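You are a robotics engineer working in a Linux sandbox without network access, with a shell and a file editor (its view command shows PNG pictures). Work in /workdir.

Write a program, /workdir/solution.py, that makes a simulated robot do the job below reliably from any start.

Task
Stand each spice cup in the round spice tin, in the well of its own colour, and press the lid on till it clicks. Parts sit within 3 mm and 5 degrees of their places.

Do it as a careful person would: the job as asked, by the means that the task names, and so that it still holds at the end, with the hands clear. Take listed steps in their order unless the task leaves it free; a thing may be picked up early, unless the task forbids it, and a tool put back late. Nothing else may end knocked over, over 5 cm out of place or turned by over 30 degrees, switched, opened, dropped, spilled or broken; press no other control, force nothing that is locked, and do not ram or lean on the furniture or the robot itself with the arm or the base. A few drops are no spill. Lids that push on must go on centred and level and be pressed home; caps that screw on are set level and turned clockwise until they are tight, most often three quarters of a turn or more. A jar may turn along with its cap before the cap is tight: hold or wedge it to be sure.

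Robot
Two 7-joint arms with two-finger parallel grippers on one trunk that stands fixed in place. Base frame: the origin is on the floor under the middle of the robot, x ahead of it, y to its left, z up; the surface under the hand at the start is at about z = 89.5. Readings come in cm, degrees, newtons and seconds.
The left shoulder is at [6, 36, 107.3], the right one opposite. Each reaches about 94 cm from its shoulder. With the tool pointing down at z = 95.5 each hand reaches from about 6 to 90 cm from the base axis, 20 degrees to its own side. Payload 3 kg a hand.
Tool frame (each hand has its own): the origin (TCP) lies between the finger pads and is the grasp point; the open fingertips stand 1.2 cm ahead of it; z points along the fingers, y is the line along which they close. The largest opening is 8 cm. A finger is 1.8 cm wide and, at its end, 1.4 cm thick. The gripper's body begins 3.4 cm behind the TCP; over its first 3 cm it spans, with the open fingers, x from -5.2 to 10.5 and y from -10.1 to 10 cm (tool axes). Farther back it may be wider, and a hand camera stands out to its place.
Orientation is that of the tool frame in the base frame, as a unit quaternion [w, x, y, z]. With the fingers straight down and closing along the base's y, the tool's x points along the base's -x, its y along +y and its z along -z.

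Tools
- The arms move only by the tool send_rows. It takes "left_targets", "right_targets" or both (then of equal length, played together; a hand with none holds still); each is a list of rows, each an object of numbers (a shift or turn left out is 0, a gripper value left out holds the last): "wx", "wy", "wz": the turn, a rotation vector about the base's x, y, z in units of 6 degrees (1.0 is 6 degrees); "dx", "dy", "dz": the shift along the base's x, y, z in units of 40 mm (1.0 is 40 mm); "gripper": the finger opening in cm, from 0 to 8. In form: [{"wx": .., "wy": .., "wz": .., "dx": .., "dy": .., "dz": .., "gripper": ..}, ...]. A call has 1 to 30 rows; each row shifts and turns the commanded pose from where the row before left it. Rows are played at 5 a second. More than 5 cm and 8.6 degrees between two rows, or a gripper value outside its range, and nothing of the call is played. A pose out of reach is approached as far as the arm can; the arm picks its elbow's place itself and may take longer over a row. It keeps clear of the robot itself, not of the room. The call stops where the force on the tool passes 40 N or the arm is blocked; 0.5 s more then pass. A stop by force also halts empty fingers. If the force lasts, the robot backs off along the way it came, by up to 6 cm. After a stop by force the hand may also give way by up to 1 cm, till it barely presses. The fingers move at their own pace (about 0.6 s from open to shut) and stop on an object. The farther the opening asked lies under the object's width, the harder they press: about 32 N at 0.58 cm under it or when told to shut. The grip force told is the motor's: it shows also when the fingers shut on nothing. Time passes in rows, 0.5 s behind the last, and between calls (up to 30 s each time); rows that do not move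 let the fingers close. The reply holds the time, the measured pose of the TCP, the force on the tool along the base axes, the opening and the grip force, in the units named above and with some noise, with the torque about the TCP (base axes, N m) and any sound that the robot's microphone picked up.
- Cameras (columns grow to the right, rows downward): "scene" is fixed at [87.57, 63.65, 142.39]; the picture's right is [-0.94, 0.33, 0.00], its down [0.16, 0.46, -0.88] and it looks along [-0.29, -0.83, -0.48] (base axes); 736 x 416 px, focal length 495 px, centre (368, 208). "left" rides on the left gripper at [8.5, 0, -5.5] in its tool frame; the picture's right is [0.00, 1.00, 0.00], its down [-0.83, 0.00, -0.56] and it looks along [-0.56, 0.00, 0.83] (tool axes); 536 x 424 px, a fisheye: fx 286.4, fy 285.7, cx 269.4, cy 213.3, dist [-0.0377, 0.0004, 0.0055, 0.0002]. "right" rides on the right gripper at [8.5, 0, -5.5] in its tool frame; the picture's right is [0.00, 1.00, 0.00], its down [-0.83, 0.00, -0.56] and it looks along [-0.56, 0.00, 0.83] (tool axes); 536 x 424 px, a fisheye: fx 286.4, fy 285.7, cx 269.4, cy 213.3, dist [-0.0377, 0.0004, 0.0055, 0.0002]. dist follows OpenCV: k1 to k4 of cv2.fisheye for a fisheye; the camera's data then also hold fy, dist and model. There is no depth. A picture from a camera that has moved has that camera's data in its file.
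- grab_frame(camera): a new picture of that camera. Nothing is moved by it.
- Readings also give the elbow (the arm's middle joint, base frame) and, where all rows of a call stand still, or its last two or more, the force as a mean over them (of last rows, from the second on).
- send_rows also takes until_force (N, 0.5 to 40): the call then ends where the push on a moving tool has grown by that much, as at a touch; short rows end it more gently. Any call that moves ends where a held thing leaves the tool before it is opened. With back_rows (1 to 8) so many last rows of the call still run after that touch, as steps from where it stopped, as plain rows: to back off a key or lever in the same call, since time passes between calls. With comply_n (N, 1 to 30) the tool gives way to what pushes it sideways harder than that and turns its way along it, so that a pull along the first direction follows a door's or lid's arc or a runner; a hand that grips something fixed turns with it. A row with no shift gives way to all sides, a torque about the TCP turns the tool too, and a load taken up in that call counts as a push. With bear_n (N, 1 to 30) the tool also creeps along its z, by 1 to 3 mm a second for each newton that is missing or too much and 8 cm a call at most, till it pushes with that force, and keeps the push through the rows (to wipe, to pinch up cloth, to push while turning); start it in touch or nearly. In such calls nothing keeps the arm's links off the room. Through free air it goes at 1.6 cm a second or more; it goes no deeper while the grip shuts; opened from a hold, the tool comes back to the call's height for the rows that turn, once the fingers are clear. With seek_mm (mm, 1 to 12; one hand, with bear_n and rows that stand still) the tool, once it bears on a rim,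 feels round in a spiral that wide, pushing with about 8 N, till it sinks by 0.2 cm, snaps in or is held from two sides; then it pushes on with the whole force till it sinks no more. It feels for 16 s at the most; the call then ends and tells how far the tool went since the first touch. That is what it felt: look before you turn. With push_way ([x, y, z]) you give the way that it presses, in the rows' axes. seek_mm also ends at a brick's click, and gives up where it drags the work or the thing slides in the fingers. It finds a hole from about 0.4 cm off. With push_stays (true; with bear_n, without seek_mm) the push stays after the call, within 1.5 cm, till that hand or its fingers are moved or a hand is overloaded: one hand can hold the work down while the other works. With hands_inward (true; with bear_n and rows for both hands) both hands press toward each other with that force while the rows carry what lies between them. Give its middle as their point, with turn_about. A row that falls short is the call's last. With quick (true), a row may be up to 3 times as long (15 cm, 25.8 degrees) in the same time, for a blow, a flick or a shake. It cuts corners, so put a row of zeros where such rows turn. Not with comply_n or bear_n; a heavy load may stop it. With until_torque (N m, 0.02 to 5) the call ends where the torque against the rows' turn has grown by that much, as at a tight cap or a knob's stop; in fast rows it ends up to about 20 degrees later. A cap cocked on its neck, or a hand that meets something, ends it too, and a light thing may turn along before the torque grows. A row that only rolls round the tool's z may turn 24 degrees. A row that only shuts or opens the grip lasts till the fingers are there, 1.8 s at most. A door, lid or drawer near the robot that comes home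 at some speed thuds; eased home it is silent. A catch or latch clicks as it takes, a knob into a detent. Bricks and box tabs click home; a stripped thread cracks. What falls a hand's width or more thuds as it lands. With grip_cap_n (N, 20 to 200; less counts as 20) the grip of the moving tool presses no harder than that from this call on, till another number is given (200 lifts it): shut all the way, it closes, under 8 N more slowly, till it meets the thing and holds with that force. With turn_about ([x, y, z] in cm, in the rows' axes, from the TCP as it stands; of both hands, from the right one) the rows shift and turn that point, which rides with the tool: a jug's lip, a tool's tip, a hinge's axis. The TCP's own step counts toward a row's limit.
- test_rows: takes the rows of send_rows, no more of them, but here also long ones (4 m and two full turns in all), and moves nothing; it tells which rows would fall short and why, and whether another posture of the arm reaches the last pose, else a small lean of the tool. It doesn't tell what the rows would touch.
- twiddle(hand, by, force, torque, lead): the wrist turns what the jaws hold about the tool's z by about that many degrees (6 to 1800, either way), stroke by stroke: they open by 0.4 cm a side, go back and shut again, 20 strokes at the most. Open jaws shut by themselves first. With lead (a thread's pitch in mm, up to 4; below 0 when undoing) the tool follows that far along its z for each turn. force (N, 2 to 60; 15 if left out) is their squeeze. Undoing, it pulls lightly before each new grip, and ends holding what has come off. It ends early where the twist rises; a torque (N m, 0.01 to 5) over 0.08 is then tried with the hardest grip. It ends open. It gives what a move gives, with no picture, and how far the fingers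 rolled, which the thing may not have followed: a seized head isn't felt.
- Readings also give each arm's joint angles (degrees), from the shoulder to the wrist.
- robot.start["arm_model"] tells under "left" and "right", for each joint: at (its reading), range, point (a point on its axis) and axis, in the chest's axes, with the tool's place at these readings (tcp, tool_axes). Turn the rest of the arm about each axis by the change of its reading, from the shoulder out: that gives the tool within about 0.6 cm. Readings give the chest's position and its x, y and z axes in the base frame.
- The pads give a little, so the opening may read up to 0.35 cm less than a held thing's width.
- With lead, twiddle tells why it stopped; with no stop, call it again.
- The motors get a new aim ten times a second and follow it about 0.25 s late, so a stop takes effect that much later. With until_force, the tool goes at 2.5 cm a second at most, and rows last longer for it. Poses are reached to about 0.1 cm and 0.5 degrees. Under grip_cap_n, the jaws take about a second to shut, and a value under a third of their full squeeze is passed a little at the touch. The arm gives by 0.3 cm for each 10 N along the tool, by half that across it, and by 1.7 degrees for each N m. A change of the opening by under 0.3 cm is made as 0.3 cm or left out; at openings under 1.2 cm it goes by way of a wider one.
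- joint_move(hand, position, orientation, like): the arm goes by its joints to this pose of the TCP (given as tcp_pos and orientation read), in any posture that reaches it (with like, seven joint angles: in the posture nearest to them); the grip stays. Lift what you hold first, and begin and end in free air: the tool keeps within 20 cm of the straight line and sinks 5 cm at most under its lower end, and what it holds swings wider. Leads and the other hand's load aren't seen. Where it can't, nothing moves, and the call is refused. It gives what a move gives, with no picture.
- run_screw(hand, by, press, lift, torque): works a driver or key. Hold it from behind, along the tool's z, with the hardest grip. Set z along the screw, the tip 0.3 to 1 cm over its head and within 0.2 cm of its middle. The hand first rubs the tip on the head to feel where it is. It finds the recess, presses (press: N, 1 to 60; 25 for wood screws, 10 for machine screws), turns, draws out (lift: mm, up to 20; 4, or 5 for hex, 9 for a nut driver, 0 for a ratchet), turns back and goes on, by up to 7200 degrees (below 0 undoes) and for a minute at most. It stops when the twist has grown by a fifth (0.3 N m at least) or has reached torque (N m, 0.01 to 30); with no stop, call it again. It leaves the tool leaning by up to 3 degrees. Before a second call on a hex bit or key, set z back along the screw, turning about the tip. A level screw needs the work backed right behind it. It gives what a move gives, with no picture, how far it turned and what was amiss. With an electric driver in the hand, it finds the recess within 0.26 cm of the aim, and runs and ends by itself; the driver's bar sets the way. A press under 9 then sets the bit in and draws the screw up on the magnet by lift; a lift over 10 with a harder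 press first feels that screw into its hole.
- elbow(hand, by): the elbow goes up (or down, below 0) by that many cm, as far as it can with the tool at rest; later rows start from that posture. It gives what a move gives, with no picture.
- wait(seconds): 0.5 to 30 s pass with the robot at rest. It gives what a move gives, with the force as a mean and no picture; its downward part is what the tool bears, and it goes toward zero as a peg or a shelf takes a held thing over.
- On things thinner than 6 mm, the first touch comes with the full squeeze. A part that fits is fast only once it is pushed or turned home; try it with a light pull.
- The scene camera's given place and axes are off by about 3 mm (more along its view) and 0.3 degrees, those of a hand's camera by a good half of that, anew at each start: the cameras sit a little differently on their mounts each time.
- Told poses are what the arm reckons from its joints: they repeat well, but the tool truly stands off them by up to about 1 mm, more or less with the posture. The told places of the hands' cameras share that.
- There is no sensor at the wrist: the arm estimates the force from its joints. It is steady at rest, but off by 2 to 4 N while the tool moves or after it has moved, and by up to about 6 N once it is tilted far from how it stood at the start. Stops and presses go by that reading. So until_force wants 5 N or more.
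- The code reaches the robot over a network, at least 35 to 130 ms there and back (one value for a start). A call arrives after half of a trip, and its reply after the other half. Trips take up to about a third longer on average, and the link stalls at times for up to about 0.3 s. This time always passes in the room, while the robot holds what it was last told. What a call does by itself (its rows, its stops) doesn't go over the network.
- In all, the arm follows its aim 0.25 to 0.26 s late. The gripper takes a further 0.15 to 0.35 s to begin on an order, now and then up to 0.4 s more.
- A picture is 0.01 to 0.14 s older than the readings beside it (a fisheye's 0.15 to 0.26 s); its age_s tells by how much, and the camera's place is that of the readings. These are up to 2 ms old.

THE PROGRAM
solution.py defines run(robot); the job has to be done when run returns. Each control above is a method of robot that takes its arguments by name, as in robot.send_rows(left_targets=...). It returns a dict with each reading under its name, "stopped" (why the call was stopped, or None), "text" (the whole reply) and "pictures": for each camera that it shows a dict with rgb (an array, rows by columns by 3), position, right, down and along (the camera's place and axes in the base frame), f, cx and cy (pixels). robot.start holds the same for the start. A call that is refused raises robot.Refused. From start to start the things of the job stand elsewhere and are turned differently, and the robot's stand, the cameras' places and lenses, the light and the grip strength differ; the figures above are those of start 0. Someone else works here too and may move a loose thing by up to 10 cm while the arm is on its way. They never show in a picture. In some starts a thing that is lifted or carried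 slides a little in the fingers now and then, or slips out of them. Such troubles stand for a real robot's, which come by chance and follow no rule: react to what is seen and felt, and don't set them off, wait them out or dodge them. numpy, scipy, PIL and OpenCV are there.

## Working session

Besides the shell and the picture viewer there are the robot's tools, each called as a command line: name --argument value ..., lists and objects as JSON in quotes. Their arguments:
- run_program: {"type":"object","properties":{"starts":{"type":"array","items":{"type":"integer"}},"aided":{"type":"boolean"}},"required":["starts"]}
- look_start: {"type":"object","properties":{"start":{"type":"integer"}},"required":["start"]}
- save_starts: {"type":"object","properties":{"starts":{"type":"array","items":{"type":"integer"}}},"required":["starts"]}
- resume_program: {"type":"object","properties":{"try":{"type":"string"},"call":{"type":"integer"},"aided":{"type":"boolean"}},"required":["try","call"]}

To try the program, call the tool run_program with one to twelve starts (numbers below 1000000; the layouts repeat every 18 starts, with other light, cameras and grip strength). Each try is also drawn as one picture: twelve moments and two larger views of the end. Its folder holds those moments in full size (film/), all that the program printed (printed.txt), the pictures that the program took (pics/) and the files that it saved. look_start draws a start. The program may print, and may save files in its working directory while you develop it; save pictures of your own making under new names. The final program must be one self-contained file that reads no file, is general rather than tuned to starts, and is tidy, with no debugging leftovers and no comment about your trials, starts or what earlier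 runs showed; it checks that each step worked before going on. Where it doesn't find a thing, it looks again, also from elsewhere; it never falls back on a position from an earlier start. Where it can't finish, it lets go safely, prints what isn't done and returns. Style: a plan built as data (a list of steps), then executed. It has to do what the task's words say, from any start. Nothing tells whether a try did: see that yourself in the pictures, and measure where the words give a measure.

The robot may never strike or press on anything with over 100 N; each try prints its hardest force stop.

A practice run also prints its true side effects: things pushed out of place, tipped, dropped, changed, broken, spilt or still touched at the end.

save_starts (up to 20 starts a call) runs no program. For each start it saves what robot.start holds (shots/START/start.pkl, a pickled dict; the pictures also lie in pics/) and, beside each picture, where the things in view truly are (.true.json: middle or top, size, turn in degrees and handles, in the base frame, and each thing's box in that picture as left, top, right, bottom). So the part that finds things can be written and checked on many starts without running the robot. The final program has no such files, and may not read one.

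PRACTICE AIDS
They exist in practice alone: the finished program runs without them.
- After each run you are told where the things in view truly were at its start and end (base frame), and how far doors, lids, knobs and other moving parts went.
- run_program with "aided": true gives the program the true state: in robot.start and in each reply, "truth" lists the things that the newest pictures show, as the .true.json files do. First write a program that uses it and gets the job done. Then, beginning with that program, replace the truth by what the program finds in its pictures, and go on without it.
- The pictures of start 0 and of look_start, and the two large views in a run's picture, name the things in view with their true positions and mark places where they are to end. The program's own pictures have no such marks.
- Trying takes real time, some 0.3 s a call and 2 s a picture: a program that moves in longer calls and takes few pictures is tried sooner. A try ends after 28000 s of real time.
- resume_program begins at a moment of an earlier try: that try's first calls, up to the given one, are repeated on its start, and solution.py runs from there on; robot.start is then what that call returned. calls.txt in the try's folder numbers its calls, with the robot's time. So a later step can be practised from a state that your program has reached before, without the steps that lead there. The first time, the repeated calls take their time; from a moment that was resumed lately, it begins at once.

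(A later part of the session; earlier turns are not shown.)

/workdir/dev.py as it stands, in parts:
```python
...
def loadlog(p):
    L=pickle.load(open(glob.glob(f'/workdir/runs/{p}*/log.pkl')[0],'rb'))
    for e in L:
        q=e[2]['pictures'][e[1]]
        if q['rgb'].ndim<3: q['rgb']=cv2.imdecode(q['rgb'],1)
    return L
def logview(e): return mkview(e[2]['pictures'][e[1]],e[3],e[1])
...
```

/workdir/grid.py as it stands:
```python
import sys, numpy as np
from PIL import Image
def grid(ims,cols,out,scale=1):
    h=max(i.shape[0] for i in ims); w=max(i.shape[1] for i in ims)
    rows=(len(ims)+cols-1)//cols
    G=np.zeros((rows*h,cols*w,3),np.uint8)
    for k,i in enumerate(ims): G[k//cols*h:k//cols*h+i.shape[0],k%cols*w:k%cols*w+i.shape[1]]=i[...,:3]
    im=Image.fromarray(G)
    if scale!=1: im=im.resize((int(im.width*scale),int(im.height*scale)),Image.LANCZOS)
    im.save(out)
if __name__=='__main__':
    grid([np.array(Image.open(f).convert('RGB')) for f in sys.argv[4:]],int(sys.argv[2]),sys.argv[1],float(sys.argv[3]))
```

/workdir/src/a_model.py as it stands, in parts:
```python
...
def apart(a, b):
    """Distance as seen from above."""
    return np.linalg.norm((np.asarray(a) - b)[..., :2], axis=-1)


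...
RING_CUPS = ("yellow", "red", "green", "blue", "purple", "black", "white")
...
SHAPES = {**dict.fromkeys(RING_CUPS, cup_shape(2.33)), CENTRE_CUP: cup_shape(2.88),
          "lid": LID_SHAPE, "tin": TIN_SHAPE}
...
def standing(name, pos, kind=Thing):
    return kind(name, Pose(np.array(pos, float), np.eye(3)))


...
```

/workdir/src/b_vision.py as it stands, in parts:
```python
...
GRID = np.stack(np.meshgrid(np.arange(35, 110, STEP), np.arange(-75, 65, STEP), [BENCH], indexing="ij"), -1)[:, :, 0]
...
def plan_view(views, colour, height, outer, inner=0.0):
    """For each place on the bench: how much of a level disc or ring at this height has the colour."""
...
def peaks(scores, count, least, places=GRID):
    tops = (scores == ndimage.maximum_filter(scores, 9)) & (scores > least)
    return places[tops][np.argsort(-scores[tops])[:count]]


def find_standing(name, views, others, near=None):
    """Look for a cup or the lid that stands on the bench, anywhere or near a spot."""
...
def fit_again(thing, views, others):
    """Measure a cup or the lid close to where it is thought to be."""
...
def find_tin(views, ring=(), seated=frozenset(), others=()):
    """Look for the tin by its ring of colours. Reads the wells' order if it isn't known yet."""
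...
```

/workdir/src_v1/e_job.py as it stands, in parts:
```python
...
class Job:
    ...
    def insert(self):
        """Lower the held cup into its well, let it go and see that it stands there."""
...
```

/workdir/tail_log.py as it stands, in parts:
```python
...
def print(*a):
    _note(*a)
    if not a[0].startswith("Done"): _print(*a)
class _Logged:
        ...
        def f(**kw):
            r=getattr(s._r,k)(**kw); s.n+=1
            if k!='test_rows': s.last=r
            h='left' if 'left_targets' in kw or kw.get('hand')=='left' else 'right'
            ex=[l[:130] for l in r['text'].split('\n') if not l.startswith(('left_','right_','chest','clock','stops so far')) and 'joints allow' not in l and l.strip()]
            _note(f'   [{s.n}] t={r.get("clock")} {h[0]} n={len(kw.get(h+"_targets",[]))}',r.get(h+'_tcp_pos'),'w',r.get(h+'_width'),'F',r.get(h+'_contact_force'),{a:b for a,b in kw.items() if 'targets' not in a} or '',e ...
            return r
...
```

```bash
cd /workdir && cat src/e_job.py
```

```text
# ---------------------------------------------------------------- the job

def lookout(hand, x, y, z, yaw=0):
    return hand, Pose(np.array([x, y, z], float), tool_rot(yaw))


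def lookouts_round(spot, preferred):
    """Three places above a spot from which a hand's camera sees it from different sides."""
    hand = min(HANDS, key=lambda hand: apart(spot, SHOULDERS[hand]) - 8 * (hand == preferred))
    middle, yaw = within(hand, spot, 72), azimuth(spot - SHOULDERS[hand])
    places = middle + np.array([[1, 10, 0], [-9, 0, 0], [1, -10, 0]]) @ turn(yaw * UP).T
    return [lookout(hand, x, y, 111, yaw) for x, y, _ in places]


PARKED = dict(lookout(hand, 46, 46 * side, 116) for hand, side in SIDE.items())
SURVEY = [lookout("left", 77, 28, 112, -70), lookout("left", 64, 12, 114),
          lookout("right", 60, -40, 114), lookout("right", 77, -32, 112, 70), lookout("right", 72, -8, 114)]
SEARCH_SPOTS = [np.array([x, y, BENCH]) for x in (60, 80) for y in (-45, -20, 5, 30)]


def label(name):
    return f"{name} cup" if name in CUPS else name


class Job:
    def __init__(self, robot):
        self.arms, self.room = Arms(robot), Room()
        self.first_views = [self.arms.view(hand, robot.start["pictures"][hand]) for hand in HANDS]
        self.hand = HANDS[0]                       # the hand at work; the other one is parked
        self.held = None                           # what it holds, with the pose in the tool's frame
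        self.closed = False

    # ------------------------------------------------ moving and looking

    @property
    def tool(self):
        return self.arms.tool(self.hand)

    def above(self, pose):
        return hover(pose, carried(self.held, pose))

    def is_parked(self, hand):
        return np.linalg.norm(self.arms.tool(hand).pos - PARKED[hand].pos) < 2

    def move(self, hand, goal):
        load = self.held if hand == self.hand else None
        try:
            self.arms.go(hand, *self.room.route(hand, self.arms.tool(hand), goal, self.arms.width(hand), load))
        except OutOfReach:
            self.room.shunned.append(goal)
            raise

    def travel(self, hand, goal):
        """Bring a hand to a pose above the things, with the other hand out of its way."""
        other = HANDS[1 - HANDS.index(hand)]
        if not self.is_parked(other):
            self.move(other, PARKED[other])
        if not self.held:
            self.hand = hand
            self.arms.untwist(hand)
        self.move(hand, goal)

    def look(self, hand):
        """A picture from a hand. What the hand holds is measured anew, and then left out of the picture."""
        view = self.arms.look(hand)
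        if self.held:
            if hand == self.hand:
                self.check_grip()
                sighting = fit_held(carried(self.held, self.tool), view)
                print("  held", round(sighting.score, 2), self.tool.local(sighting.thing.knob), sighting.thing.axis * 57.3)  # DEBUG
                if sighting.score > 0.4:
                    self.held = in_hand(sighting.thing, self.tool)
            view.clear = view.clear_of([carried(self.held, self.tool)])
        return view

    def has_grip(self):
        return abs(self.arms.width(self.hand) - self.held.span) < 0.45

    def check_grip(self):
        if not self.has_grip():
            raise Setback(f"the fingers don't hold the {label(self.held.name)}")

    def believe(self, name, sighting):
        print("  find", name, round(sighting.score, 2), sighting.thing and (sighting.thing.pos, round(sighting.thing.tilt)))  # DEBUG
        if sighting.is_sure:
            self.room.place(sighting.thing)
        return sighting.is_sure

    def find(self, name, views):
        """Look for a thing in pictures, first where it was, then on the bench; returns whether it was found."""
        known, others = self.room.things.get(name), self.room.others(name)
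        if name == "tin":
            sighting = fit_tin(known, views, others) if known else NOT_SEEN
            if sighting.score < 0.7:
                anew = find_tin(views, known.ring, known.seated, others) if known else find_tin(views)
                sighting = best_of([sighting, anew])
        else:
            sighting = fit_again(known, views, others) if known else NOT_SEEN
            if not sighting.is_sure:
                sighting = find_standing(name, views, others, known and known.pos)
        return self.believe(name, sighting)

    def search(self, name):
        """Look for a thing from three sides: first at its last place, then all over the bench."""
        room = self.room
        room.forget(name)
        last = room.things[name].pos if name in room.things else room.last_places.get(name, np.mean(SEARCH_SPOTS, 0))
        spots, visited = sorted([last, *SEARCH_SPOTS], key=partial(apart, last)), []
        while spots:
            visited.append(spots.pop(0))
            views = []
            for hand, pose in lookouts_round(visited[-1], self.hand):
                self.travel(hand, pose)
                views.append(self.look(hand))
            found = self.find("tin", views)
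            if name != "tin":
                sighting = room.likeliest(find_anyhow(name, views, room.others(name), room.tin, visited[-1]))
                thing = sighting.thing
                print("  anyhow", round(sighting.score, 2), thing and (thing.middle, round(thing.tilt)))  # DEBUG
                unsure = sighting.score > 0.35 and not (sighting.is_sure and thing.stands_on_bench)
                if unsure and apart(visited, thing.middle).min() > 7:
                    spots.insert(0, thing.middle)  # it is worth a look from closer by
                    continue
                found = self.believe(name, sighting)
            if found:
                return
        raise Setback(f"the {label(name)} can't be found")

    def locate(self, name, view):
        """Measure a thing in a picture from close by; returns how far it is from where it was thought to be."""
        before = self.room.things[name]
        if not self.find(name, [view]):
            self.search(name)
            return np.inf
        after = self.room.things[name]
        return np.linalg.norm([after.pos - before.pos, after.knob - before.knob], axis=1).max()

    # ------------------------------------------------ handling

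    def open_fingers(self, hand, width):
        if abs(self.arms.width(hand) - width) > 0.3:
            self.arms.grip(hand, width)

    def approach(self, name):
        """Bring the best hand above a thing until a picture from there agrees; returns the transfer."""
        for _ in range(4):
            transfer = self.room.choose_next_move(self.room.things[name])
            hand, planned, grasp = transfer.hand, transfer.thing, transfer.grasp
            print("  transfer", name, hand, type(planned).__name__, round(transfer.cost, 2), transfer.spot, round(yaw_of(hand, grasp)), "lean", round(lean_of(grasp)), "rel", round(angle_between(planned.axis, -grasp.rot[:, 2])), "gap", self.room.gaps([grasp], transfer.width, name), round(transfer.width, 1))  # DEBUG
            self.open_fingers(hand, transfer.width)
            self.travel(hand, hover(grasp, planned))
            if self.locate(name, self.look(hand)) < 1.0:
                height = planned.pose.local(grasp.pos)[2]
                shift = self.room.things[name].on_axis(height) - planned.on_axis(height)
                return transfer._replace(thing=planned.at(Pose(planned.pos + shift, planned.pose.rot)),
                                         grasp=Pose(grasp.pos + shift, grasp.rot))
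        raise Setback(f"the {label(name)} isn't where it seemed to be")

    def pick(self, name):
        """Take a thing and lift it; returns the transfer that the grasp was chosen for."""
        transfer = self.approach(name)
        hand, thing, grasp = transfer.hand, transfer.thing, transfer.grasp
        self.room.forget(name)
        if not thing.stands_on_bench:
            self.room.shunned.append(grasp)
        self.arms.feel(hand, lead_in(grasp), grasp)
        if np.linalg.norm(self.tool.pos - grasp.pos) > (0.4 if thing.stands_on_bench else 0.9):
            raise Setback(f"the fingers met something on their way to the {label(name)}")
        self.arms.grip(hand, 0)
        self.held = in_hand(thing, grasp)
        self.check_grip()
        self.arms.go(hand, self.above(grasp), stride=2)
        self.look(hand)
        return transfer

    def let_go(self):
        """Open the fingers and rise clear."""
        thing = carried(self.held, self.tool)
        self.arms.grip(self.hand, release_width(thing))
        self.room.things[thing.name], self.held = Thing(thing.name, thing.pose), None
        self.arms.go(self.hand, hover(self.tool, thing), stride=2)

    def put_down(self, near):
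        """Leave the held thing on the nearest spot that is bare, and where it will stand if there is one."""
        hand, name = self.hand, self.held.name
        options = [(spot, *self.room.choose_laying(hand, self.held, spot, yaw_of(hand, self.tool)))
                   for spot in self.room.free_spots(self.held, near)]
        for spot, cost, pose in sorted(options, key=lambda option: option[1] > LYING_COST):
            if pose is None:
                continue
            self.travel(hand, self.above(pose))
            if not looks_bare(self.look(hand), spot, self.held.shape.radius + 0.5):
                continue
            pose = laying(self.held, spot, pose.rot)
            print("  lay", spot, round(cost, 1), round(lean_of(pose)), round(carried(self.held, pose).tilt))  # DEBUG
            self.arms.feel(hand, self.above(pose), pose.raised(-1.2))
            self.check_grip()
            if self.tool.pos[2] < pose.pos[2] + 1.3:
                self.let_go()
                if self.room.things[name].tilt < RIGHTS_ITSELF:
                    self.room.things[name] = standing(name, spot)
                else:
                    self.room.forget(name)
                return
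            self.arms.go(hand, self.above(pose), stride=2)
        raise Setback("there is no room to put it down")

    def recover(self):
        """After a setback: get the hand up and empty."""
        if self.held and not self.has_grip():
            self.room.last_places[self.held.name] = self.tool.pos
            self.arms.grip(self.hand, release_width(self.held))
            self.held = None
        if self.tool.pos[2] < BENCH + 15:
            self.arms.go(self.hand, self.tool.raised(BENCH + 16 - self.tool.pos[2]), stride=2)
        self.arms.untwist(self.hand)
        if self.held:
            self.put_down(self.tool.pos)

    def set_down_here(self):
        """The last resort: lower what the hand holds until it rests on something, and let it go."""
        if self.held:
            name = self.held.name
            self.arms.feel(self.hand, self.tool.raised(BENCH - 0.5 - carried(self.held, self.tool).bottom))
            self.let_go()
            self.room.forget(name)

    # ------------------------------------------------ cups

    def aim_at_well(self):
        """Hold the cup above its well until a picture of both agrees; returns the tool pose that seats it."""
        hand, name = self.hand, self.held.name
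        pose = None
        for _ in range(6):
            if pose is None:
                pose = self.room.choose_placing(hand, self.held, self.room.tin.seat(name), yaw_of(hand, self.tool)).pose
            if pose is None:
                raise Setback("the well can't be reached with this grasp")
            self.travel(hand, self.above(pose))
            self.locate("tin", self.look(hand))
            aim = placing(self.held, self.room.tin.seat(name), pose.rot)
            off, swung = apart(aim.pos, self.tool.pos), np.linalg.norm(rotvec(aim.rot @ self.tool.rot.T))
            if off < 0.6 and swung < 4:
                return aim
            pose = aim if off < 1.5 and swung < 8 else None
        raise Setback("the cup doesn't come to rest above its well")

    def lower_into_well(self):
        """Lower the held cup until it meets the well's floor, or its edge, from which it slides in when let go."""
        for _ in range(3):
            aim = self.aim_at_well()
            self.arms.go(self.hand, self.above(aim).raised(-0.5))
            if not self.arms.feel(self.hand, aim.raised(1.5)):
                self.arms.feel(self.hand, aim.raised(-0.6), stride=0.3)
            self.check_grip()
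            print("  short", self.tool.pos - aim.pos)  # DEBUG
            if self.tool.pos[2] - aim.pos[2] < WELL_TOP - WELL_FLOOR + 0.1:
                return
            self.arms.go(self.hand, self.above(aim), stride=2)
        raise Setback("the cup keeps meeting something above its well")

    def feels_seated(self, name):
        """Touch a cup's knob from above with shut fingers; returns whether it is as low as it should be."""
        cup = standing(name, [*self.room.tin.seat(name)[:2], BENCH + WELL_FLOOR])
        poses = grasps(cup, 0, cup.shape.height + FINGERTIP)
        for hand in sorted(HANDS, key=lambda hand: hand != self.hand):
            touch = self.room.choose(hand, poses, cup, 0, yaw_of(hand, self.arms.tool(hand))).pose
            if touch:
                self.travel(hand, hover(touch, cup))
                self.arms.grip(hand, 0)
                self.arms.feel(hand, touch.raised(-0.9))
                error = self.tool.pos[2] - touch.pos[2]
                print("  probe", name, round(error, 2))  # DEBUG
                self.arms.go(hand, hover(touch, cup), stride=2)
                return abs(error) < 0.3
        return False

    def check_seated(self, name, view=None):
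        """Count a cup as seated if a picture shows that clearly, or else if it feels so."""
        self.room.set_seated(name, False)
        if not (view and looks_seated(name, self.room.tin, view) or self.feels_seated(name)):
            self.room.forget(name)
            raise Setback(f"the {label(name)} isn't down in its well")
        self.room.set_seated(name, True)

    # ------------------------------------------------ the lid

    def inspect_tin(self, hand, pose):
        """Measure the tin as the hand that is to bring the lid sees it, and check every cup once more."""
        self.open_fingers(hand, open_width(self.room.things["lid"]))
        for _ in range(2):
            self.travel(hand, Pose(self.room.tin.pos + 14 * UP, pose.rot))
            view = self.look(hand)
            if self.locate("tin", view) < 1.0:
                break
        else:
            raise Setback("the tin isn't where it seemed to be")
        for name in CUPS:
            self.check_seated(name, view)

    def press_lid(self, rot):
        """Set the held lid level over the rim and press until it clicks."""
        hand, seat = self.hand, self.room.tin.seat("lid")
        self.travel(hand, self.above(placing(self.held, seat, rot)))
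        self.look(hand)
        aim = placing(self.held, seat, rot)
        self.arms.go(hand, self.above(aim))
        self.arms.sounds.clear()
        self.arms.feel(hand, aim.raised(-0.5), stride=0.3)
        self.look(hand)
        lid = carried(self.held, self.tool)
        print("  lid at", lid.pos - seat, round(lid.tilt, 1), self.tool.pos - aim.pos)  # DEBUG
        if self.room.tin.offset(lid) > 0.7 or lid.tilt > 2.5:
            raise Setback("the lid doesn't go level over the rim")
        for force in 30, 38:
            self.arms.feel(hand, self.tool.raised(-1.8), force=force, stride=0.15)
            print("  lid", self.tool.pos - aim.pos, self.arms.sounds)  # DEBUG
            if any("snap" in sound or "click" in sound for sound in self.arms.sounds):
                return
        raise Setback("the lid doesn't click")

    # ------------------------------------------------ the steps

    def survey(self):
        views = list(self.first_views)
        for hand, pose in SURVEY:
            self.travel(hand, pose)
            views.append(self.look(hand))
        if not self.find("tin", views):
            self.search("tin")
        for name in ("lid", *CUPS):
            if not self.find(name, views):
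                attempt(f"find the {label(name)}", partial(self.search, name))
        self.room.clutter = Clutter(views, self.room.things.values())

    def seat_cup(self, name):
        """Bring a cup to its well or, where that takes another grasp, first to a better spot."""
        if name not in self.room.things:
            self.search(name)
        if self.room.tin.offset(self.room.things[name]) < 0.45 and self.room.things[name].tilt < 6:
            return self.check_seated(name)
        neighbour = self.room.in_the_way(self.room.things[name])
        if neighbour:
            print("  take out", neighbour)  # DEBUG
            self.room.set_seated(neighbour, False)
            self.put_down(self.pick(neighbour).spot)
            return self.room.forget(name)
        transfer = self.pick(name)
        if transfer.spot is not None:
            return self.put_down(transfer.spot)
        self.lower_into_well()
        self.let_go()
        view = self.look(self.hand)
        self.locate("tin", view)
        self.check_seated(name, view)

    def close_lid(self):
        """Press the lid on or, where it lies awkwardly, first bring it to a better spot."""
        if "lid" not in self.room.things:
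            self.search("lid")
        planned = self.room.choose_next_move(self.room.things["lid"])
        if planned.spot is None:
            self.inspect_tin(planned.hand, planned.placing)
        transfer = self.pick("lid")
        if planned.spot is not None or transfer.spot is not None or transfer.hand != planned.hand:
            return self.put_down(self.tool.pos if transfer.spot is None else transfer.spot)
        self.press_lid(planned.placing.rot)
        self.let_go()
        seen = fit_again(self.room.things["lid"], [self.look(self.hand)], [])
        print("  lid seen", round(seen.score, 2), seen.thing.pos - self.room.tin.seat("lid"), round(seen.thing.tilt, 1))  # DEBUG
        if seen.is_sure and (self.room.tin.offset(seen.thing) > 0.7 or seen.thing.tilt > 3):
            raise Setback("the lid doesn't sit level on the tin")
        self.closed = True

    def withdraw(self):
        for hand in sorted(HANDS, key=lambda hand: hand != self.hand):
            self.move(hand, PARKED[hand])


# ---------------------------------------------------------------- the plan

class Step(namedtuple("Step", "goal action is_done needs", defaults=[()])):
    def is_open(self):
        return not self.is_done() and all(step.is_done() for step in self.needs)


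TRIES, TURNS = 8, 3                                # tries in one turn of a step, and turns


def make_plan(job):
    """Cups near the tin go first, so that the later ones are carried over a bare bench."""
    room = job.room
    order = sorted(CUPS, key=lambda name: apart(room.things[name].pos, room.tin.pos) if name in room.things else np.inf)
    cups = [Step(f"stand the {name} cup in its well", partial(job.seat_cup, name), partial(room.is_seated, name))
            for name in order]
    return cups + [Step("press the lid on", job.close_lid, lambda: job.closed, tuple(cups))]


def attempt(goal, action):
    try:
        action()
    except (Setback, ArithmeticError, LookupError, ValueError, cv2.error) as setback:
        if not isinstance(setback, Setback): import traceback; print("CRASH", traceback.format_exc())  # DEBUG
        print(f"Trying to {goal}: {setback}.")
        return False
    return True


def execute(job, plan):
    """Give the open steps their turns, in order, with a recovery after each setback; returns those left undone."""
    remedies = [("get the hand clear", job.recover)] * 3 + [("let go", job.set_down_here)]
    turns = Counter()
    while ready := [step for step in plan if step.is_open() and turns[step] < TURNS]:
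        step = min(ready, key=lambda step: turns[step])
        turns[step] += 1
        for _ in range(TRIES):
            if step.is_open():
                any(attempt(goal, action) for goal, action in [(step.goal, step.action), *remedies])
        if step.is_done():
            print(f"Done: {step.goal}.")
    return [step for step in plan if not step.is_done()]


def run(robot):
    job = Job(robot)
    first = Step("find the tin, its lid and the cups", job.survey, lambda: job.room.clutter is not None)
    last = Step("take the hands away", job.withdraw, lambda: all(map(job.is_parked, HANDS)))
    undone = execute(job, [first])
    plan = make_plan(job)
    undone += plan if undone else execute(job, plan)
    for step in undone + execute(job, [last]):
        print(f"NOT DONE: {step.goal}.")
```

```bash
cd /workdir && ls runs/010_start9 runs/010_start9/film | head -50; grep -n -E "INJECT|  find|anyhow|Trying|Done|transfer|CRASH|  lay|probe|take out" runs/010_start9/trace.txt | grep -v "find tin" | sed 's/array//g' | cut -c1-150 | head -70
```

```text
runs/010_start9:
calls.txt
film
film.png
log.pkl
pics
printed.txt
solution.py
trace.txt

runs/010_start9/film:
00_0s.png
01_61s.png
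02_107s.png
03_168s.png
04_244s.png
05_347s.png
06_442s.png
07_618s.png
08_866s.png
09_1073s.png
10_1261s.png
11_1406s.png
14:  find lid 0.82 (([ 73.76, -31.43,  89.35]), 0)
15:  find yellow 0.63 (([62.18, -2.77, 89.42]), 0)
16:  find red 0.79 (([78.64, 16.29, 89.41]), 0)
17:  find green 0.83 (([75.58, 24.77, 89.43]), 0)
18:  find blue 0.74 (([66.75,  5.93, 89.43]), 0)
19:  find purple 0.78 (([76.53,  7.81, 89.43]), 0)
20:  find black 0.73 (([86.85,  4.98, 89.4 ]), 0)
21:  find white 0.84 (([67.33, 26.15, 89.46]), 0)
22:  find orange 0.0 None
30:  anyhow 0.41 (([ 76.64, -10.28,  91.96]), 0)
38:  anyhow 0.37 (([ 75.59, -10.29,  91.56]), 125)
39:  find orange 0.37 (([ 77.41, -11.15,  92.96]), 125)
47:  anyhow 0.43 (([ 76.24, -11.02,  92.18]), 30)
48:  find orange 0.43 (([ 75.05, -11.32,  90.05]), 30)
56:  anyhow 0.32 (([73.42, -9.11, 93.72]), 40)
57:  find orange 0.32 (([72.07, -8.3 , 91.85]), 40)
65:  anyhow 0.38 (([ 76.39, -10.38,  91.94]), 0)
66:  find orange 0.38 (([ 76.39, -10.38,  89.49]), 0)
74:  anyhow 0.36 (([ 76.6 , -10.74,  91.96]), 0)
75:  find orange 0.36 (([ 76.6 , -10.74,  89.51]), 0)
83:  anyhow 0.0 None
84:  find orange 0.0 None
93:  anyhow 0.58 (([84.33, 30.97, 92.98]), 55)
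101:  anyhow 0.96 (([86.06, 30.72, 92.05]), 0)
102:  find orange 0.96 (([86.06, 30.72, 89.6 ]), 0)
103:Done: find the tin, its lid and the cups.
104:  transfer yellow right Thing 0.99 None 40 lean 10 rel 10 gap [1.04] 3.5
109:  find yellow 0.92 (([62.14, -2.69, 89.47]), 0)
113:Trying to stand the yellow cup in its well: stopped in row 6 (right hand): the held thing left the tool.
123:  anyhow 0.27 (([80.27, -9.37, 92.18]), 49)
124:  find yellow 0.27 (([ 78.68, -10.31,  90.57]), 49)
132:  anyhow 0.0 (([75.21, -4.65, 91.95]), 0)
133:  find yellow 0.0 (([75.21, -4.65, 89.5 ]), 0)
141:  anyhow 0.0 (([ 70.82, -12.98,  91.95]), 0)
142:  find yellow 0.0 (([ 70.82, -12.98,  89.5 ]), 0)
150:  anyhow 0.32 (([ 82.55, -10.42,  91.97]), 0)
151:  find yellow 0.32 (([ 82.55, -10.42,  89.52]), 0)
159:  anyhow 0.36 (([ 82.5 , -10.22,  91.96]), 0)
167:  anyhow 0.33 (([ 82.47, -10.11,  91.96]), 0)
168:  find yellow 0.33 (([ 82.47, -10.11,  89.51]), 0)
177:  anyhow 0.0 None
178:  find yellow 0.0 None
186:  anyhow 0.0 None
187:  find yellow 0.0 None
196:  anyhow 0.0 None
197:  find yellow 0.0 None
205:  anyhow 0.0 None
206:  find yellow 0.0 None
207:Trying to stand the yellow cup in its well: the yellow cup can't be found.
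215:  anyhow 0.26 (([ 80.16, -10.43,  92.68]), 44)
216:  find yellow 0.26 (([ 78.49, -10.78,  90.92]), 44)
224:  anyhow 0.0 (([74.87, -4.61, 91.94]), 0)
225:  find yellow 0.0 (([74.87, -4.61, 89.49]), 0)
233:  anyhow 0.0 (([ 70.86, -13.01,  91.95]), 0)
234:  find yellow 0.0 (([ 70.86, -13.01,  89.5 ]), 0)
242:  anyhow 0.33 (([ 82.5 , -10.36,  91.96]), 0)
243:  find yellow 0.33 (([ 82.5 , -10.36,  89.51]), 0)
251:  anyhow 0.36 (([ 82.24, -10.47,  91.71]), 58)
259:  anyhow 0.34 (([ 83.08, -10.04,  91.11]), 113)
260:  find yellow 0.34 (([ 80.98, -10.87,  92.05]), 113)
269:  anyhow 0.0 None
270:  find yellow 0.0 None
278:  anyhow 0.0 None
279:  find yellow 0.0 None
288:  anyhow 0.0 None
289:  find yellow 0.0 None
299:  anyhow 0.0 None
300:  find yellow 0.0 None
301:Trying to stand the yellow cup in its well: the yellow cup can't be found.
309:  anyhow 0.27 (([ 80.9 , -10.17,  91.74]), 44)
```

```bash
cd /workdir && cat tail_log.py tail_inject.py dev.py show.py zoom.py t_survey.py t_black.py
```

```text
import pickle as _pickle, time as _time
np.set_printoptions(suppress=True,precision=2,linewidth=200)
_f=open('trace.txt','w')
_print=print
def _note(*a): _print(*a,file=_f,flush=True)
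def print(*a):
    _note(*a)
    if not a[0].startswith("Done"): _print(*a)
class _Logged:
    def __init__(s,robot):
        s._r=robot; s.start=robot.start; s.Refused=robot.Refused; s.last=robot.start; s.n=0
        s.log=[('start',c,dict(pictures={c:robot.start['pictures'][c]},truth=robot.start.get('truth')),s._st()) for c in ('left','right','scene')]
    def _st(s): return {k:v for k,v in s.last.items() if k not in('pictures',)}
    def grab_frame(s,camera):
        r=s._r.grab_frame(camera=camera); s.n+=1; s.log.append((f'call{s.n}',camera,dict(r),s._st())); _note(f'   [{s.n}] pic {len(s.log)-1} {camera}'); return r
    def __getattr__(s,k):
        def f(**kw):
            r=getattr(s._r,k)(**kw); s.n+=1
            if k!='test_rows': s.last=r
            h='left' if 'left_targets' in kw or kw.get('hand')=='left' else 'right'
            ex=[l[:130] for l in r['text'].split('\n') if not l.startswith(('left_','right_','chest','clock','stops so far')) and 'joints allow' not in l and l.strip()]
            _note(f'   [{s.n}] t={r.get("clock")} {h[0]} n={len(kw.get(h+"_targets",[]))}',r.get(h+'_tcp_pos'),'w',r.get(h+'_width'),'F',r.get(h+'_contact_force'),{a:b for a,b in kw.items() if 'targets' not in a} or '',ex or '')
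            return r
        return f
_run=run
def run(robot):
    r=_Logged(robot)
    try: _run(r)
    finally:
        for e in r.log:
            p=e[2]['pictures'][e[1]]=dict(e[2]['pictures'][e[1]]); p['rgb']=cv2.imencode('.png',p['rgb'])[1]
        _pickle.dump(r.log,open('log.pkl','wb')); _note('cpu',_time.process_time())
# test only: let go of carried things on purpose, to exercise the recovery
import random as _random
_random.seed()
_travel=Job.travel
_hit=Counter()
def _inj(self,hand,goal):
    if self.held and hand==self.hand and _hit[self.held.name]<1 and apart(goal.pos,self.room.tin.pos)<9 and apart(goal.pos,self.tool.pos)>6 and (_random.random()<_P or self.held.name=='lid'):
        _hit[self.held.name]+=1
        rows=self.arms.rows(hand,self.room.route(hand,self.tool,goal,1.4,self.held),3.5)
        left=np.cumsum([4*np.hypot(r['dx'],r['dy']) for r in rows][::-1])[::-1]
        d=_random.uniform(1,16 if self.held.name=='lid' else 12); k=int(np.argmin(abs(left-d)))
        rows=[dict(r) for r in (rows+STILL)[:k+4]]; rows[max(k-1,0)]['gripper']=self.held.span+2.0
        _note('  INJECT',self.held.name,round(d,1))
        self.arms.send(hand,rows); self.arms.go(hand,self.tool.raised(3)); self.arms.grip(hand,0)
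        raise Setback('test drop')
    _travel(self,hand,goal)
Job.travel=_inj
_P=0.4

_search=Job.search
def _s(self,name):
    if self.arms.readings['clock']>1400: raise SystemError('test time is up')
    _search(self,name)
Job.search=_s
import glob, json, pickle, numpy as np, cv2, time
exec(''.join(open(f).read() for f in sorted(glob.glob('/workdir/src/[a-y]_*.py'))))
from grid import grid
np.set_printoptions(suppress=True,precision=2,linewidth=170)
NAMES=dict(turmeric='yellow',chilli='red',elachi='green',salt='white',jeera='blue',pepper='black',cloves='purple',masala='orange')
def short(n): return {'spice tin':'tin','spice tin lid':'lid'}.get(n) or (NAMES.get(n.split()[0]) if n.endswith(' cup') else None)
def toolpose(st,h):
    q=st[h+'_orientation']; return Pose(np.array(st[h+'_tcp_pos']),Rotation.from_quat([*q[1:],q[0]]).as_matrix())
def mkview(pic,st,c): return View(pic) if c=='scene' else View(pic,toolpose(st,c),st[c+'_width'])
def draw(v,things,S=2,box=None,mask=True,gain=1.3):
    im=v.picture['rgb'].astype(np.float32)*gain
    if mask: im[v.clear==0]=im[v.clear==0]*.7+[50,0,50]
    x0,y0,x1,y1=box or (0,0,im.shape[1],im.shape[0])
    im=np.clip(cv2.resize(im[y0:y1,x0:x1],None,fx=S,fy=S,interpolation=cv2.INTER_CUBIC),0,255).astype(np.uint8)
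    for t in things:
        P=t.edges(v.eye)[0]; P=P[v.sees(P,things)]
        for u in (v.project(P)-[x0,y0]+.5)*S-.5: cv2.circle(im,(round(u[0]),round(u[1])),1 if S>1.5 else 0,(0,255,255),-1)
    return im
def loadlog(p):
    L=pickle.load(open(glob.glob(f'/workdir/runs/{p}*/log.pkl')[0],'rb'))
    for e in L:
        q=e[2]['pictures'][e[1]]
        if q['rgb'].ndim<3: q['rgb']=cv2.imdecode(q['rgb'],1)
    return L
def logview(e): return mkview(e[2]['pictures'][e[1]],e[3],e[1])
SURE=0.52
from dev import *
import sys
L=loadlog(sys.argv[1]); ims=[]
for k in sys.argv[4:]:
    v=logview(L[int(k)]); im=np.clip((v.picture['rgb']/255.)**.7*255,0,255).astype(np.uint8); im=cv2.resize(im,(536,424)) ; cv2.putText(im,k,(5,25),0,.8,(255,255,0),2); ims.append(im)
grid(ims,int(sys.argv[2]),'view/show.png',float(sys.argv[3]))
from dev import *
import sys
L=pickle.load(open(f'runs/{sys.argv[1]}/log.pkl','rb')); P=np.array(list(map(float,sys.argv[2].split(',')))); ims=[]; h=int(sys.argv[3])
for k in map(int,sys.argv[4:]):
    e=L[k]; q=e[2]['pictures'][e[1]]; q['rgb']=cv2.imdecode(q['rgb'],1); v=logview(e); u=v.project(P).astype(int)
    im=np.pad(np.clip((v.picture['rgb']/255.)**.6*255,0,255).astype(np.uint8),((h,h),(h,h),(0,0)))[u[1]:u[1]+2*h,u[0]:u[0]+2*h]
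    im=cv2.resize(im,(340,340),interpolation=cv2.INTER_CUBIC); cv2.putText(im,str(k),(5,22),0,.7,(255,255,0),2); ims.append(im)
grid(ims,4,'view/show.png',1)
from dev import *
import sys,re
from multiprocessing import Pool
def truth0(i):
    T={}
    for c in ['scene','left','right']:
        for t in json.load(open(f'shots/{i%18}/pics/000_{c}.true.json'))['things']: T[short(t['name'])]=t
    return T
import dev; G=dev.__dict__
def one(run):
    i=int(run.split('start')[1]); T=truth0(i); L=pickle.load(open(f'runs/{run}/log.pkl','rb'))[:8]
    for e in L:
        q=e[2]['pictures'][e[1]]; q['rgb']=cv2.imdecode(q['rgb'],1)
    views=[logview(L[k]) for k in (1,0,3,4,5,6,7)]; t0=time.time()
    tin=find_tin(views); oth=[tin.thing]; out=f'{run:12s} tin {tin.score:.2f}'
    for n in ('lid',)+CUPS:
        rec=[]; orig=G['best_of']
        def spy(s):
            s=list(s); rec[:]=s; return orig(s)
        G['best_of']=spy; f=find_standing(n,views,oth); G['best_of']=orig
        tr=[s.score for s in rec if apart(s.thing.pos[:2],T[n]['centre'][:2])<1.2]; fa=[s.score for s in rec if apart(s.thing.pos[:2],T[n]['centre'][:2])>=1.2]
        a,b=max(tr,default=0),max(fa,default=0)
        out+=f" {n[:3]} {a*100:2.0f}/{b*100:<2.0f}{'!' if a<SURE+.05 or a-b<.12 else ' '}"
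        if f.score>=SURE: oth.append(f.thing)
    return out+f' {time.time()-t0:.0f}s'
if __name__=='__main__':
    cv2.setNumThreads(1)
    runs=[f.split('/')[1] for p in sys.argv[1:] for f in sorted(glob.glob(f'runs/{p}*/log.pkl'))]
    with Pool(2) as p:
        for r in p.imap(one,runs): print(r)
from dev import *
import sys
L=loadlog(sys.argv[1]); name=sys.argv[2]; xy=list(map(float,sys.argv[3].split(','))); ims=[]
for k in map(int,sys.argv[4:]):
    v=logview(L[k]); th=standing(name,[*xy,BENCH])
    f,sup=fit_edges(th,[v],freedom((1,1,0.03)),()); m=colour_match(name,f.pos[None],f.axis[None],[v])[0]
    u=v.project(f.middle).astype(int); h=60; x0,y0=np.clip(u-h,0,[536-2*h,424-2*h])
    P=v.project(f.pose.apply(np.array([[2.33*np.cos(a),2.33*np.sin(a),1.6] for a in np.radians(azimuth(v.eye-f.pos)+np.array([-40,0,40]))])))
    print(k,L[k][1],'sup %.2f col %.2f'%(sup,m),f.pos,'hsv',sample(v.hsv,P).ravel())
    ims.append(draw(v,[f],2,(x0,y0,x0+2*h,y0+2*h))); ims.append(cv2.resize(np.repeat((v.colour(name)[y0:y0+2*h,x0:x0+2*h,None]*255).astype(np.uint8),3,2),(4*h,4*h)))
grid(ims,6,'view/show.png',1)
```

```bash
cd /workdir && sed -n 100,124p runs/010_start9/trace.txt | cut -c1-260; cat runs/010_start9/printed.txt | tail -20 | cut -c1-250; OMP_NUM_THREADS=1 python t_black.py 010_start9 orange 86.2,30.4 0 1 3 4 5 6 7
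```

```text
  find tin 0.77 (array([ 75.89, -10.47,  89.44]), 0)
  anyhow 0.96 (array([86.06, 30.72, 92.05]), 0)
  find orange 0.96 (array([86.06, 30.72, 89.6 ]), 0)
Done: find the tin, its lid and the cups.
  transfer yellow right Thing 0.99 None 40 lean 10 rel 10 gap [1.04] 3.5
   [68] t=181.8 r n=1 [45.97, -46.03, 115.96] w 3.45 F [0.2, 0.7, 0.5]  
   [69] t=185.9 l n=17 [45.92, 46.0, 115.99] w 8.0 F [1.0, 1.3, -2.2]  
   [70] t=190.4 r n=19 [62.21, -2.78, 101.51] w 3.45 F [-0.3, 1.0, 0.7]  
   [71] pic 35 right
  find yellow 0.92 (array([62.14, -2.69, 89.47]), 0)
   [72] t=195.7 r n=22 [62.12, -2.64, 94.24] w 3.45 F [-0.1, 1.0, 0.7] {'until_force': 7} 
   [73] t=196.9 r n=1 [62.12, -2.65, 94.26] w 1.4 F [0.1, 1.0, 0.7]  
   [74] t=198.5 r n=9 [62.11, -2.73, 101.04] w 0.0 F [0.8, 0.5, 0.6]  ['stopped in row 6 (right hand): the held thing left the tool; the commanded pose is now the measured one']
Trying to stand the yellow cup in its well: stopped in row 6 (right hand): the held thing left the tool.
   [75] t=199.8 r n=1 [62.12, -2.75, 101.06] w 2.3 F [1.0, 0.7, 0.9]  ['heard: thud']
   [76] t=202.0 r n=8 [62.1, -2.74, 105.42] w 2.3 F [0.5, 0.6, -0.1]  
   [77] t=204.5 r n=9 [57.85, 6.37, 111.05] w 2.3 F [0.8, 0.3, 0.6]  
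   [78] pic 36 right
   [79] t=207.4 r n=10 [54.41, -7.3, 110.99] w 2.3 F [1.1, 2.0, -0.5]  
   [80] pic 37 right
   [81] t=210.3 r n=10 [68.03, -10.85, 111.03] w 2.3 F [0.5, -0.3, -0.6]  
   [82] pic 38 right
  find tin 0.81 (array([ 76.21, -10.43,  89.12]), 0)
  anyhow 0.27 (array([80.27, -9.37, 92.18]), 49)
  find yellow 0.27 (array([ 78.68, -10.31,  90.57]), 49)
         ~~~~^^^
  File "solution.py", line 1617, in run
    undone += plan if undone else execute(job, plan)
                                  ~~~~~~~^^^^^^^^^^^
  File "solution.py", line 1605, in execute
    any(attempt(goal, action) for goal, action in [(step.goal, step.action), *remedies])
    ~~~^^^^^^^^^^^^^^^^^^^^^^^^^^^^^^^^^^^^^^^^^^^^^^^^^^^^^^^^^^^^^^^^^^^^^^^^^^^^^^^^^
  File "solution.py", line 1605, in <genexpr>
    any(attempt(goal, action) for goal, action in [(step.goal, step.action), *remedies])
        ~~~~~~~^^^^^^^^^^^^^^
  File "solution.py", line 1588, in attempt
    action()
    ~~~~~~^^
  File "solution.py", line 1526, in seat_cup
    self.search(name)
    ~~~~~~~~~~~^^^^^^
  File "solution.py", line 1677, in _s
    if self.arms.readings['clock']>1400: raise SystemError('test time is up')
                                         ^^^^^^^^^^^^^^^^^^^^^^^^^^^^^^^^^^^^
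SystemError: test time is up
0 left sup 0.00 col 0.00 [86.2 30.4 89.5] hsv [30.18  0.99  0.59 30.06  0.98  0.59 30.53  0.99  0.55]
1 right sup 0.00 col 0.00 [86.2 30.4 89.5] hsv [31.05  0.99  0.64 30.69  0.99  0.61 30.4   0.99  0.54]
3 left sup 0.98 col 1.00 [86.4  30.81 89.5 ] hsv [31.26  0.94  0.63 31.54  0.97  0.61 31.33  0.95  0.65]
4 left sup 0.97 col 0.99 [86.2  30.83 89.5 ] hsv [30.16  1.    0.46 29.96  0.99  0.4  29.19  1.    0.34]
5 right sup 0.00 col 0.00 [86.2 30.4 89.5] hsv [0. 0. 0. 0. 0. 0. 0. 0. 0.]
6 right sup 0.00 col 0.00 [86.2 30.4 89.5] hsv [31.31  0.98  0.7  30.88  0.98  0.61 30.06  0.99  0.5 ]
7 right sup 0.71 col 0.83 [86.28 30.17 89.49] hsv [31.12  0.99  0.69 30.67  0.99  0.6  30.26  0.99  0.49]
```

```bash
cd /workdir && cat > /tmp/a.py <<'E'
import sys; sys.path.insert(0,'/workdir')
from dev import *
L=loadlog('010_start9'); views=[logview(L[k]) for k in (1,0,3,4,5,6,7)]
name='orange'; radius=SHAPES[name].radius
tin=find_tin(views).thing; oth=[tin]
for n in ('lid',)+RING_CUPS: oth.append(find_standing(n,views,oth).thing)
a=plan_view(views, name, 2.6, radius); b=plan_view(views, name, 2.6, 5.0, 4.0); c=plan_view(views, "bench", 0, radius + 3, radius + 0.5)
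k=np.unravel_index(apart(GRID,np.array([86.2,30.6,0])).argmin(),a.shape); print(a[k],b[k],c[k])
s=(a-.7*b)*np.minimum(c/.3,1)
for p in peaks(s,6,.1):
    k=np.unravel_index(apart(GRID,p).argmin(),a.shape); f=fit_again(standing(name,p),views,oth); print(p,s[k],f.thing.pos,f.score)
print(find_standing(name,views,oth))
ims=[cv2.resize((np.clip(x,0,1)*255).astype(np.uint8),None,fx=2,fy=2)[...,None].repeat(3,2) for x in (a,b,c,s)]
grid(ims,2,'view/show.png',1)
E
OMP_NUM_THREADS=1 python /tmp/a.py
```

```text
0.49298188 0.18257707 0.9038672
[84.  28.5 89.5] 0.42055434 [86.4  30.8  89.48] 0.8137065145681849
[ 75.  -11.   89.5] 0.37188572 [ 75.86 -10.32  89.54] 0.3360891118988757
Sighting(thing=None, score=0.0)
```

```bash
cd /workdir && OMP_NUM_THREADS=1 python show.py 010_start9 3 0.85 2 35 36 37 38 4 && grep -n "thud" runs/00[5-7]*/trace.txt | cut -c1-200 | head -20; grep -n -B1 -A2 "left the tool" runs/00[5-7]*/trace.txt | grep "left the tool;" | cut -c1-200
```

```text
runs/007_start10/trace.txt:32:   [19] t=54.3 r n=9 [65.12, -10.49, 99.96] w 0.0 F [2.2, 1.7, -0.5]  ['stopped in row 5 (right hand): the held thing left the tool; the commanded pose is now the measure
runs/007_start10/trace.txt:33:Trying to stand the blue cup in its well: the right arm was stopped (stopped in row 5 (right hand): the held thing left the tool; the commanded pose is now the measured o
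runs/007_start3/trace.txt:213:   [138] t=272.9 r n=9 [56.53, 21.73, 100.29] w 0.0 F [-1.1, -1.6, -1.3]  ['stopped in row 5 (right hand): the held thing left the tool; the commanded pose is now the mea
runs/007_start3/trace.txt:214:Trying to stand the yellow cup in its well: the right arm was stopped (stopped in row 5 (right hand): the held thing left the tool; the commanded pose is now the measured
runs/007_start6/trace.txt:83:   [52] t=120.1 l n=9 [66.75, 13.53, 100.87] w 0.0 F [-1.8, -0.6, 1.2]  ['stopped in row 6 (left hand): the held thing left the tool; the commanded pose is now the measure
runs/007_start6/trace.txt:84:Trying to stand the purple cup in its well: the left arm was stopped (stopped in row 6 (left hand): the held thing left the tool; the commanded pose is now the measured on
runs/007_start6/trace.txt:223:   [143] t=283.5 l n=9 [75.79, 25.87, 99.77] w 0.0 F [-0.4, -2.3, 1.2]  ['stopped in row 5 (left hand): the held thing left the tool; the commanded pose is now the measur
runs/007_start6/trace.txt:224:Trying to stand the red cup in its well: the left arm was stopped (stopped in row 5 (left hand): the held thing left the tool; the commanded pose is now the measured one)
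runs/007_start8/trace.txt:32:   [19] t=53.8 r n=9 [56.94, 4.01, 101.34] w 0.0 F [-0.3, 0.2, -0.6]  ['stopped in row 8 (right hand): the held thing left the tool; the commanded pose is now the measured
runs/007_start8/trace.txt:33:Trying to stand the blue cup in its well: the right arm was stopped (stopped in row 8 (right hand): the held thing left the tool; the commanded pose is now the measured on
runs/007_start8/trace.txt:83:   [52] t=113.7 r n=11 [61.31, -5.4, 101.38] w 0.0 F [0.0, 0.7, -0.4]  ['stopped in row 9 (right hand): the held thing left the tool; the commanded pose is now the measure
runs/007_start8/trace.txt:84:Trying to stand the green cup in its well: the right arm was stopped (stopped in row 9 (right hand): the held thing left the tool; the commanded pose is now the measured o
runs/007_start8/trace.txt:215:   [129] t=325.1 r n=13 [61.48, -16.44, 98.92] w 0.0 F [0.2, -0.5, 0.6] {'until_force': 7} ['stopped in row 6 (right hand): the held thing left the tool; the commanded po
runs/007_start8/trace.txt:305:   [186] t=438.9 l n=17 [66.36, 3.68, 101.3] w 0.0 F [0.8, -0.7, 0.9]  ['stopped in row 9 (left hand): the held thing left the tool; the commanded pose is now the measure
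runs/007_start8/trace.txt:306:Trying to stand the yellow cup in its well: the left arm was stopped (stopped in row 9 (left hand): the held thing left the tool; the commanded pose is now the measured o
runs/007_start8/trace.txt:405:   [248] t=563.7 r n=9 [64.48, -35.32, 100.04] w 0.0 F [-1.1, -1.8, 0.0]  ['stopped in row 7 (right hand): the held thing left the tool; the commanded pose is now the mea
runs/007_start8/trace.txt:406:Trying to press the lid on: the right arm was stopped (stopped in row 7 (right hand): the held thing left the tool; the commanded pose is now the measured one).
runs/007_start9/trace.txt:136:   [86] t=182.9 l n=10 [68.86, 5.04, 101.48] w 0.0 F [1.6, 0.3, -2.2]  ['stopped in row 6 (left hand): the held thing left the tool; the commanded pose is now the measure
runs/007_start9/trace.txt:137:Trying to stand the red cup in its well: the left arm was stopped (stopped in row 6 (left hand): the held thing left the tool; the commanded pose is now the measured one)
```

View /workdir/view/show.png

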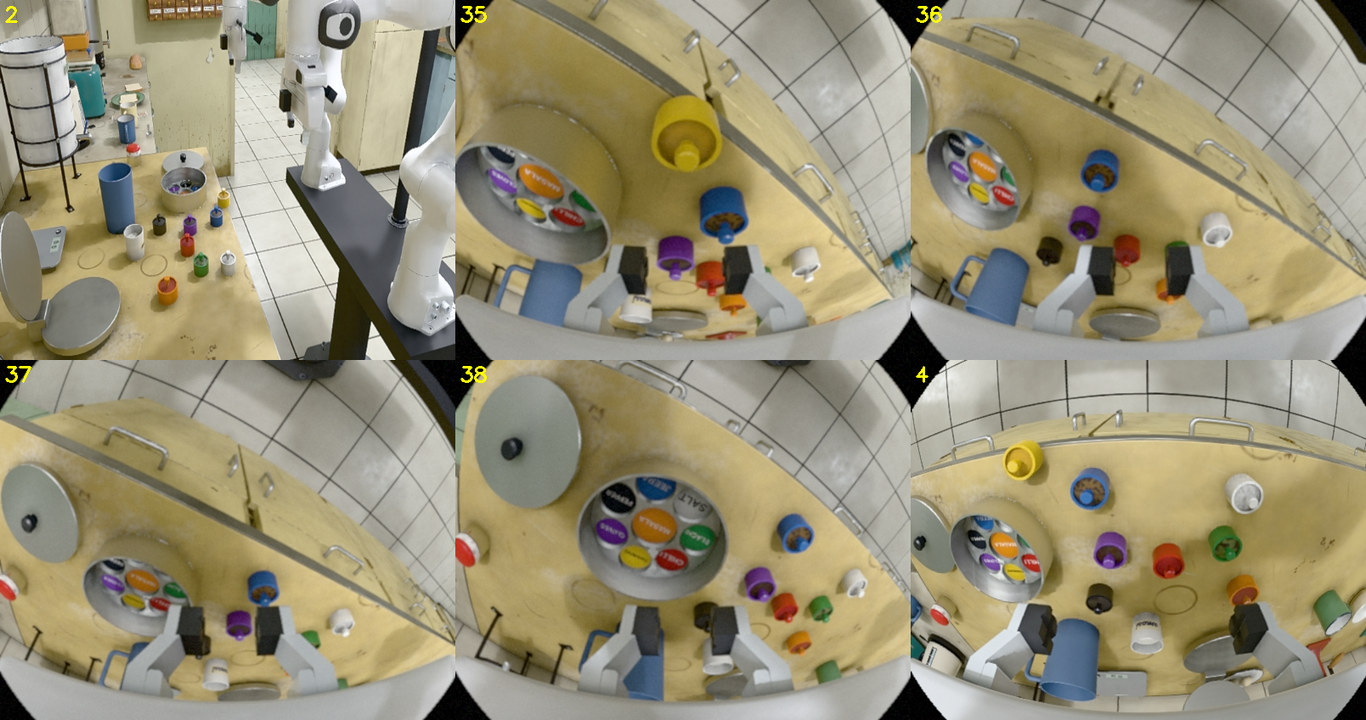

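```bash
cd /workdir && n=$(grep -n "INJECT lid" runs/010_start7/trace.txt | cut -d: -f1); sed -n "$((n-3)),$((n+75))p" runs/010_start7/trace.txt | sed 's/array//g' | cut -c1-190; tail -30 runs/010_start7/trace.txt | sed 's/array//g' | cut -c1-150 | grep -v "^   \["
```

```text
   [617] t=1622.7 r n=9 [62.93, -36.97, 100.11] w 2.74 F [0.6, -2.4, -2.1]  
   [618] pic 186 right
  held 0.53 [ 0.02 -0.06 -0.12] [-0.03 -0.22 57.3 ]
  INJECT lid 2.0
   [619] t=1626.0 r n=12 [64.64, -14.48, 100.93] w 4.75 F [-0.2, -1.1, -1.7]  
   [620] t=1627.8 r n=6 [64.61, -14.5, 103.94] w 4.75 F [1.5, -1.2, -1.3]  
   [621] t=1628.9 r n=1 [64.61, -14.5, 103.94] w 0.0 F [1.4, -1.2, -1.3]  
Trying to press the lid on: test drop.
   [622] t=1630.1 r n=1 [64.61, -14.5, 103.94] w 3.7 F [1.5, -1.1, -1.4]  
   [623] t=1631.9 r n=6 [64.61, -14.49, 105.49] w 3.7 F [0.7, -2.5, -2.3]  
cpu 495.252973277
  seated? red 0.88 [-0.06 -0.02 -0.01] 0.9
  seated? green 0.9 [-0.01 -0.04  0.07] 0.6
  seated? blue 0.8 [ 0.13 -0.03  0.02] 1.3
  seated? purple 0.82 [ 0.02 -0.   -0.05] 0.6
  seated? black 0.47 [-0.07 -0.02  0.07] 0.6
  probe black 0.03
  seated? white 0.82 [ 0.06  0.02 -0.01] 1.0
  seated? orange 0.97 [ 0.06  0.05 -0.03] 0.4
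  transfer lid right Thing 0.25 None 20 lean 0 rel 0 gap [2.13] 4.9
  find lid 0.71 (([ 62.98, -37.  ,  89.66]), 0)
  held 0.53 [ 0.02 -0.06 -0.12] [-0.03 -0.22 57.3 ]
  INJECT lid 2.0
Trying to press the lid on: test drop.
cpu 495.252973277
```

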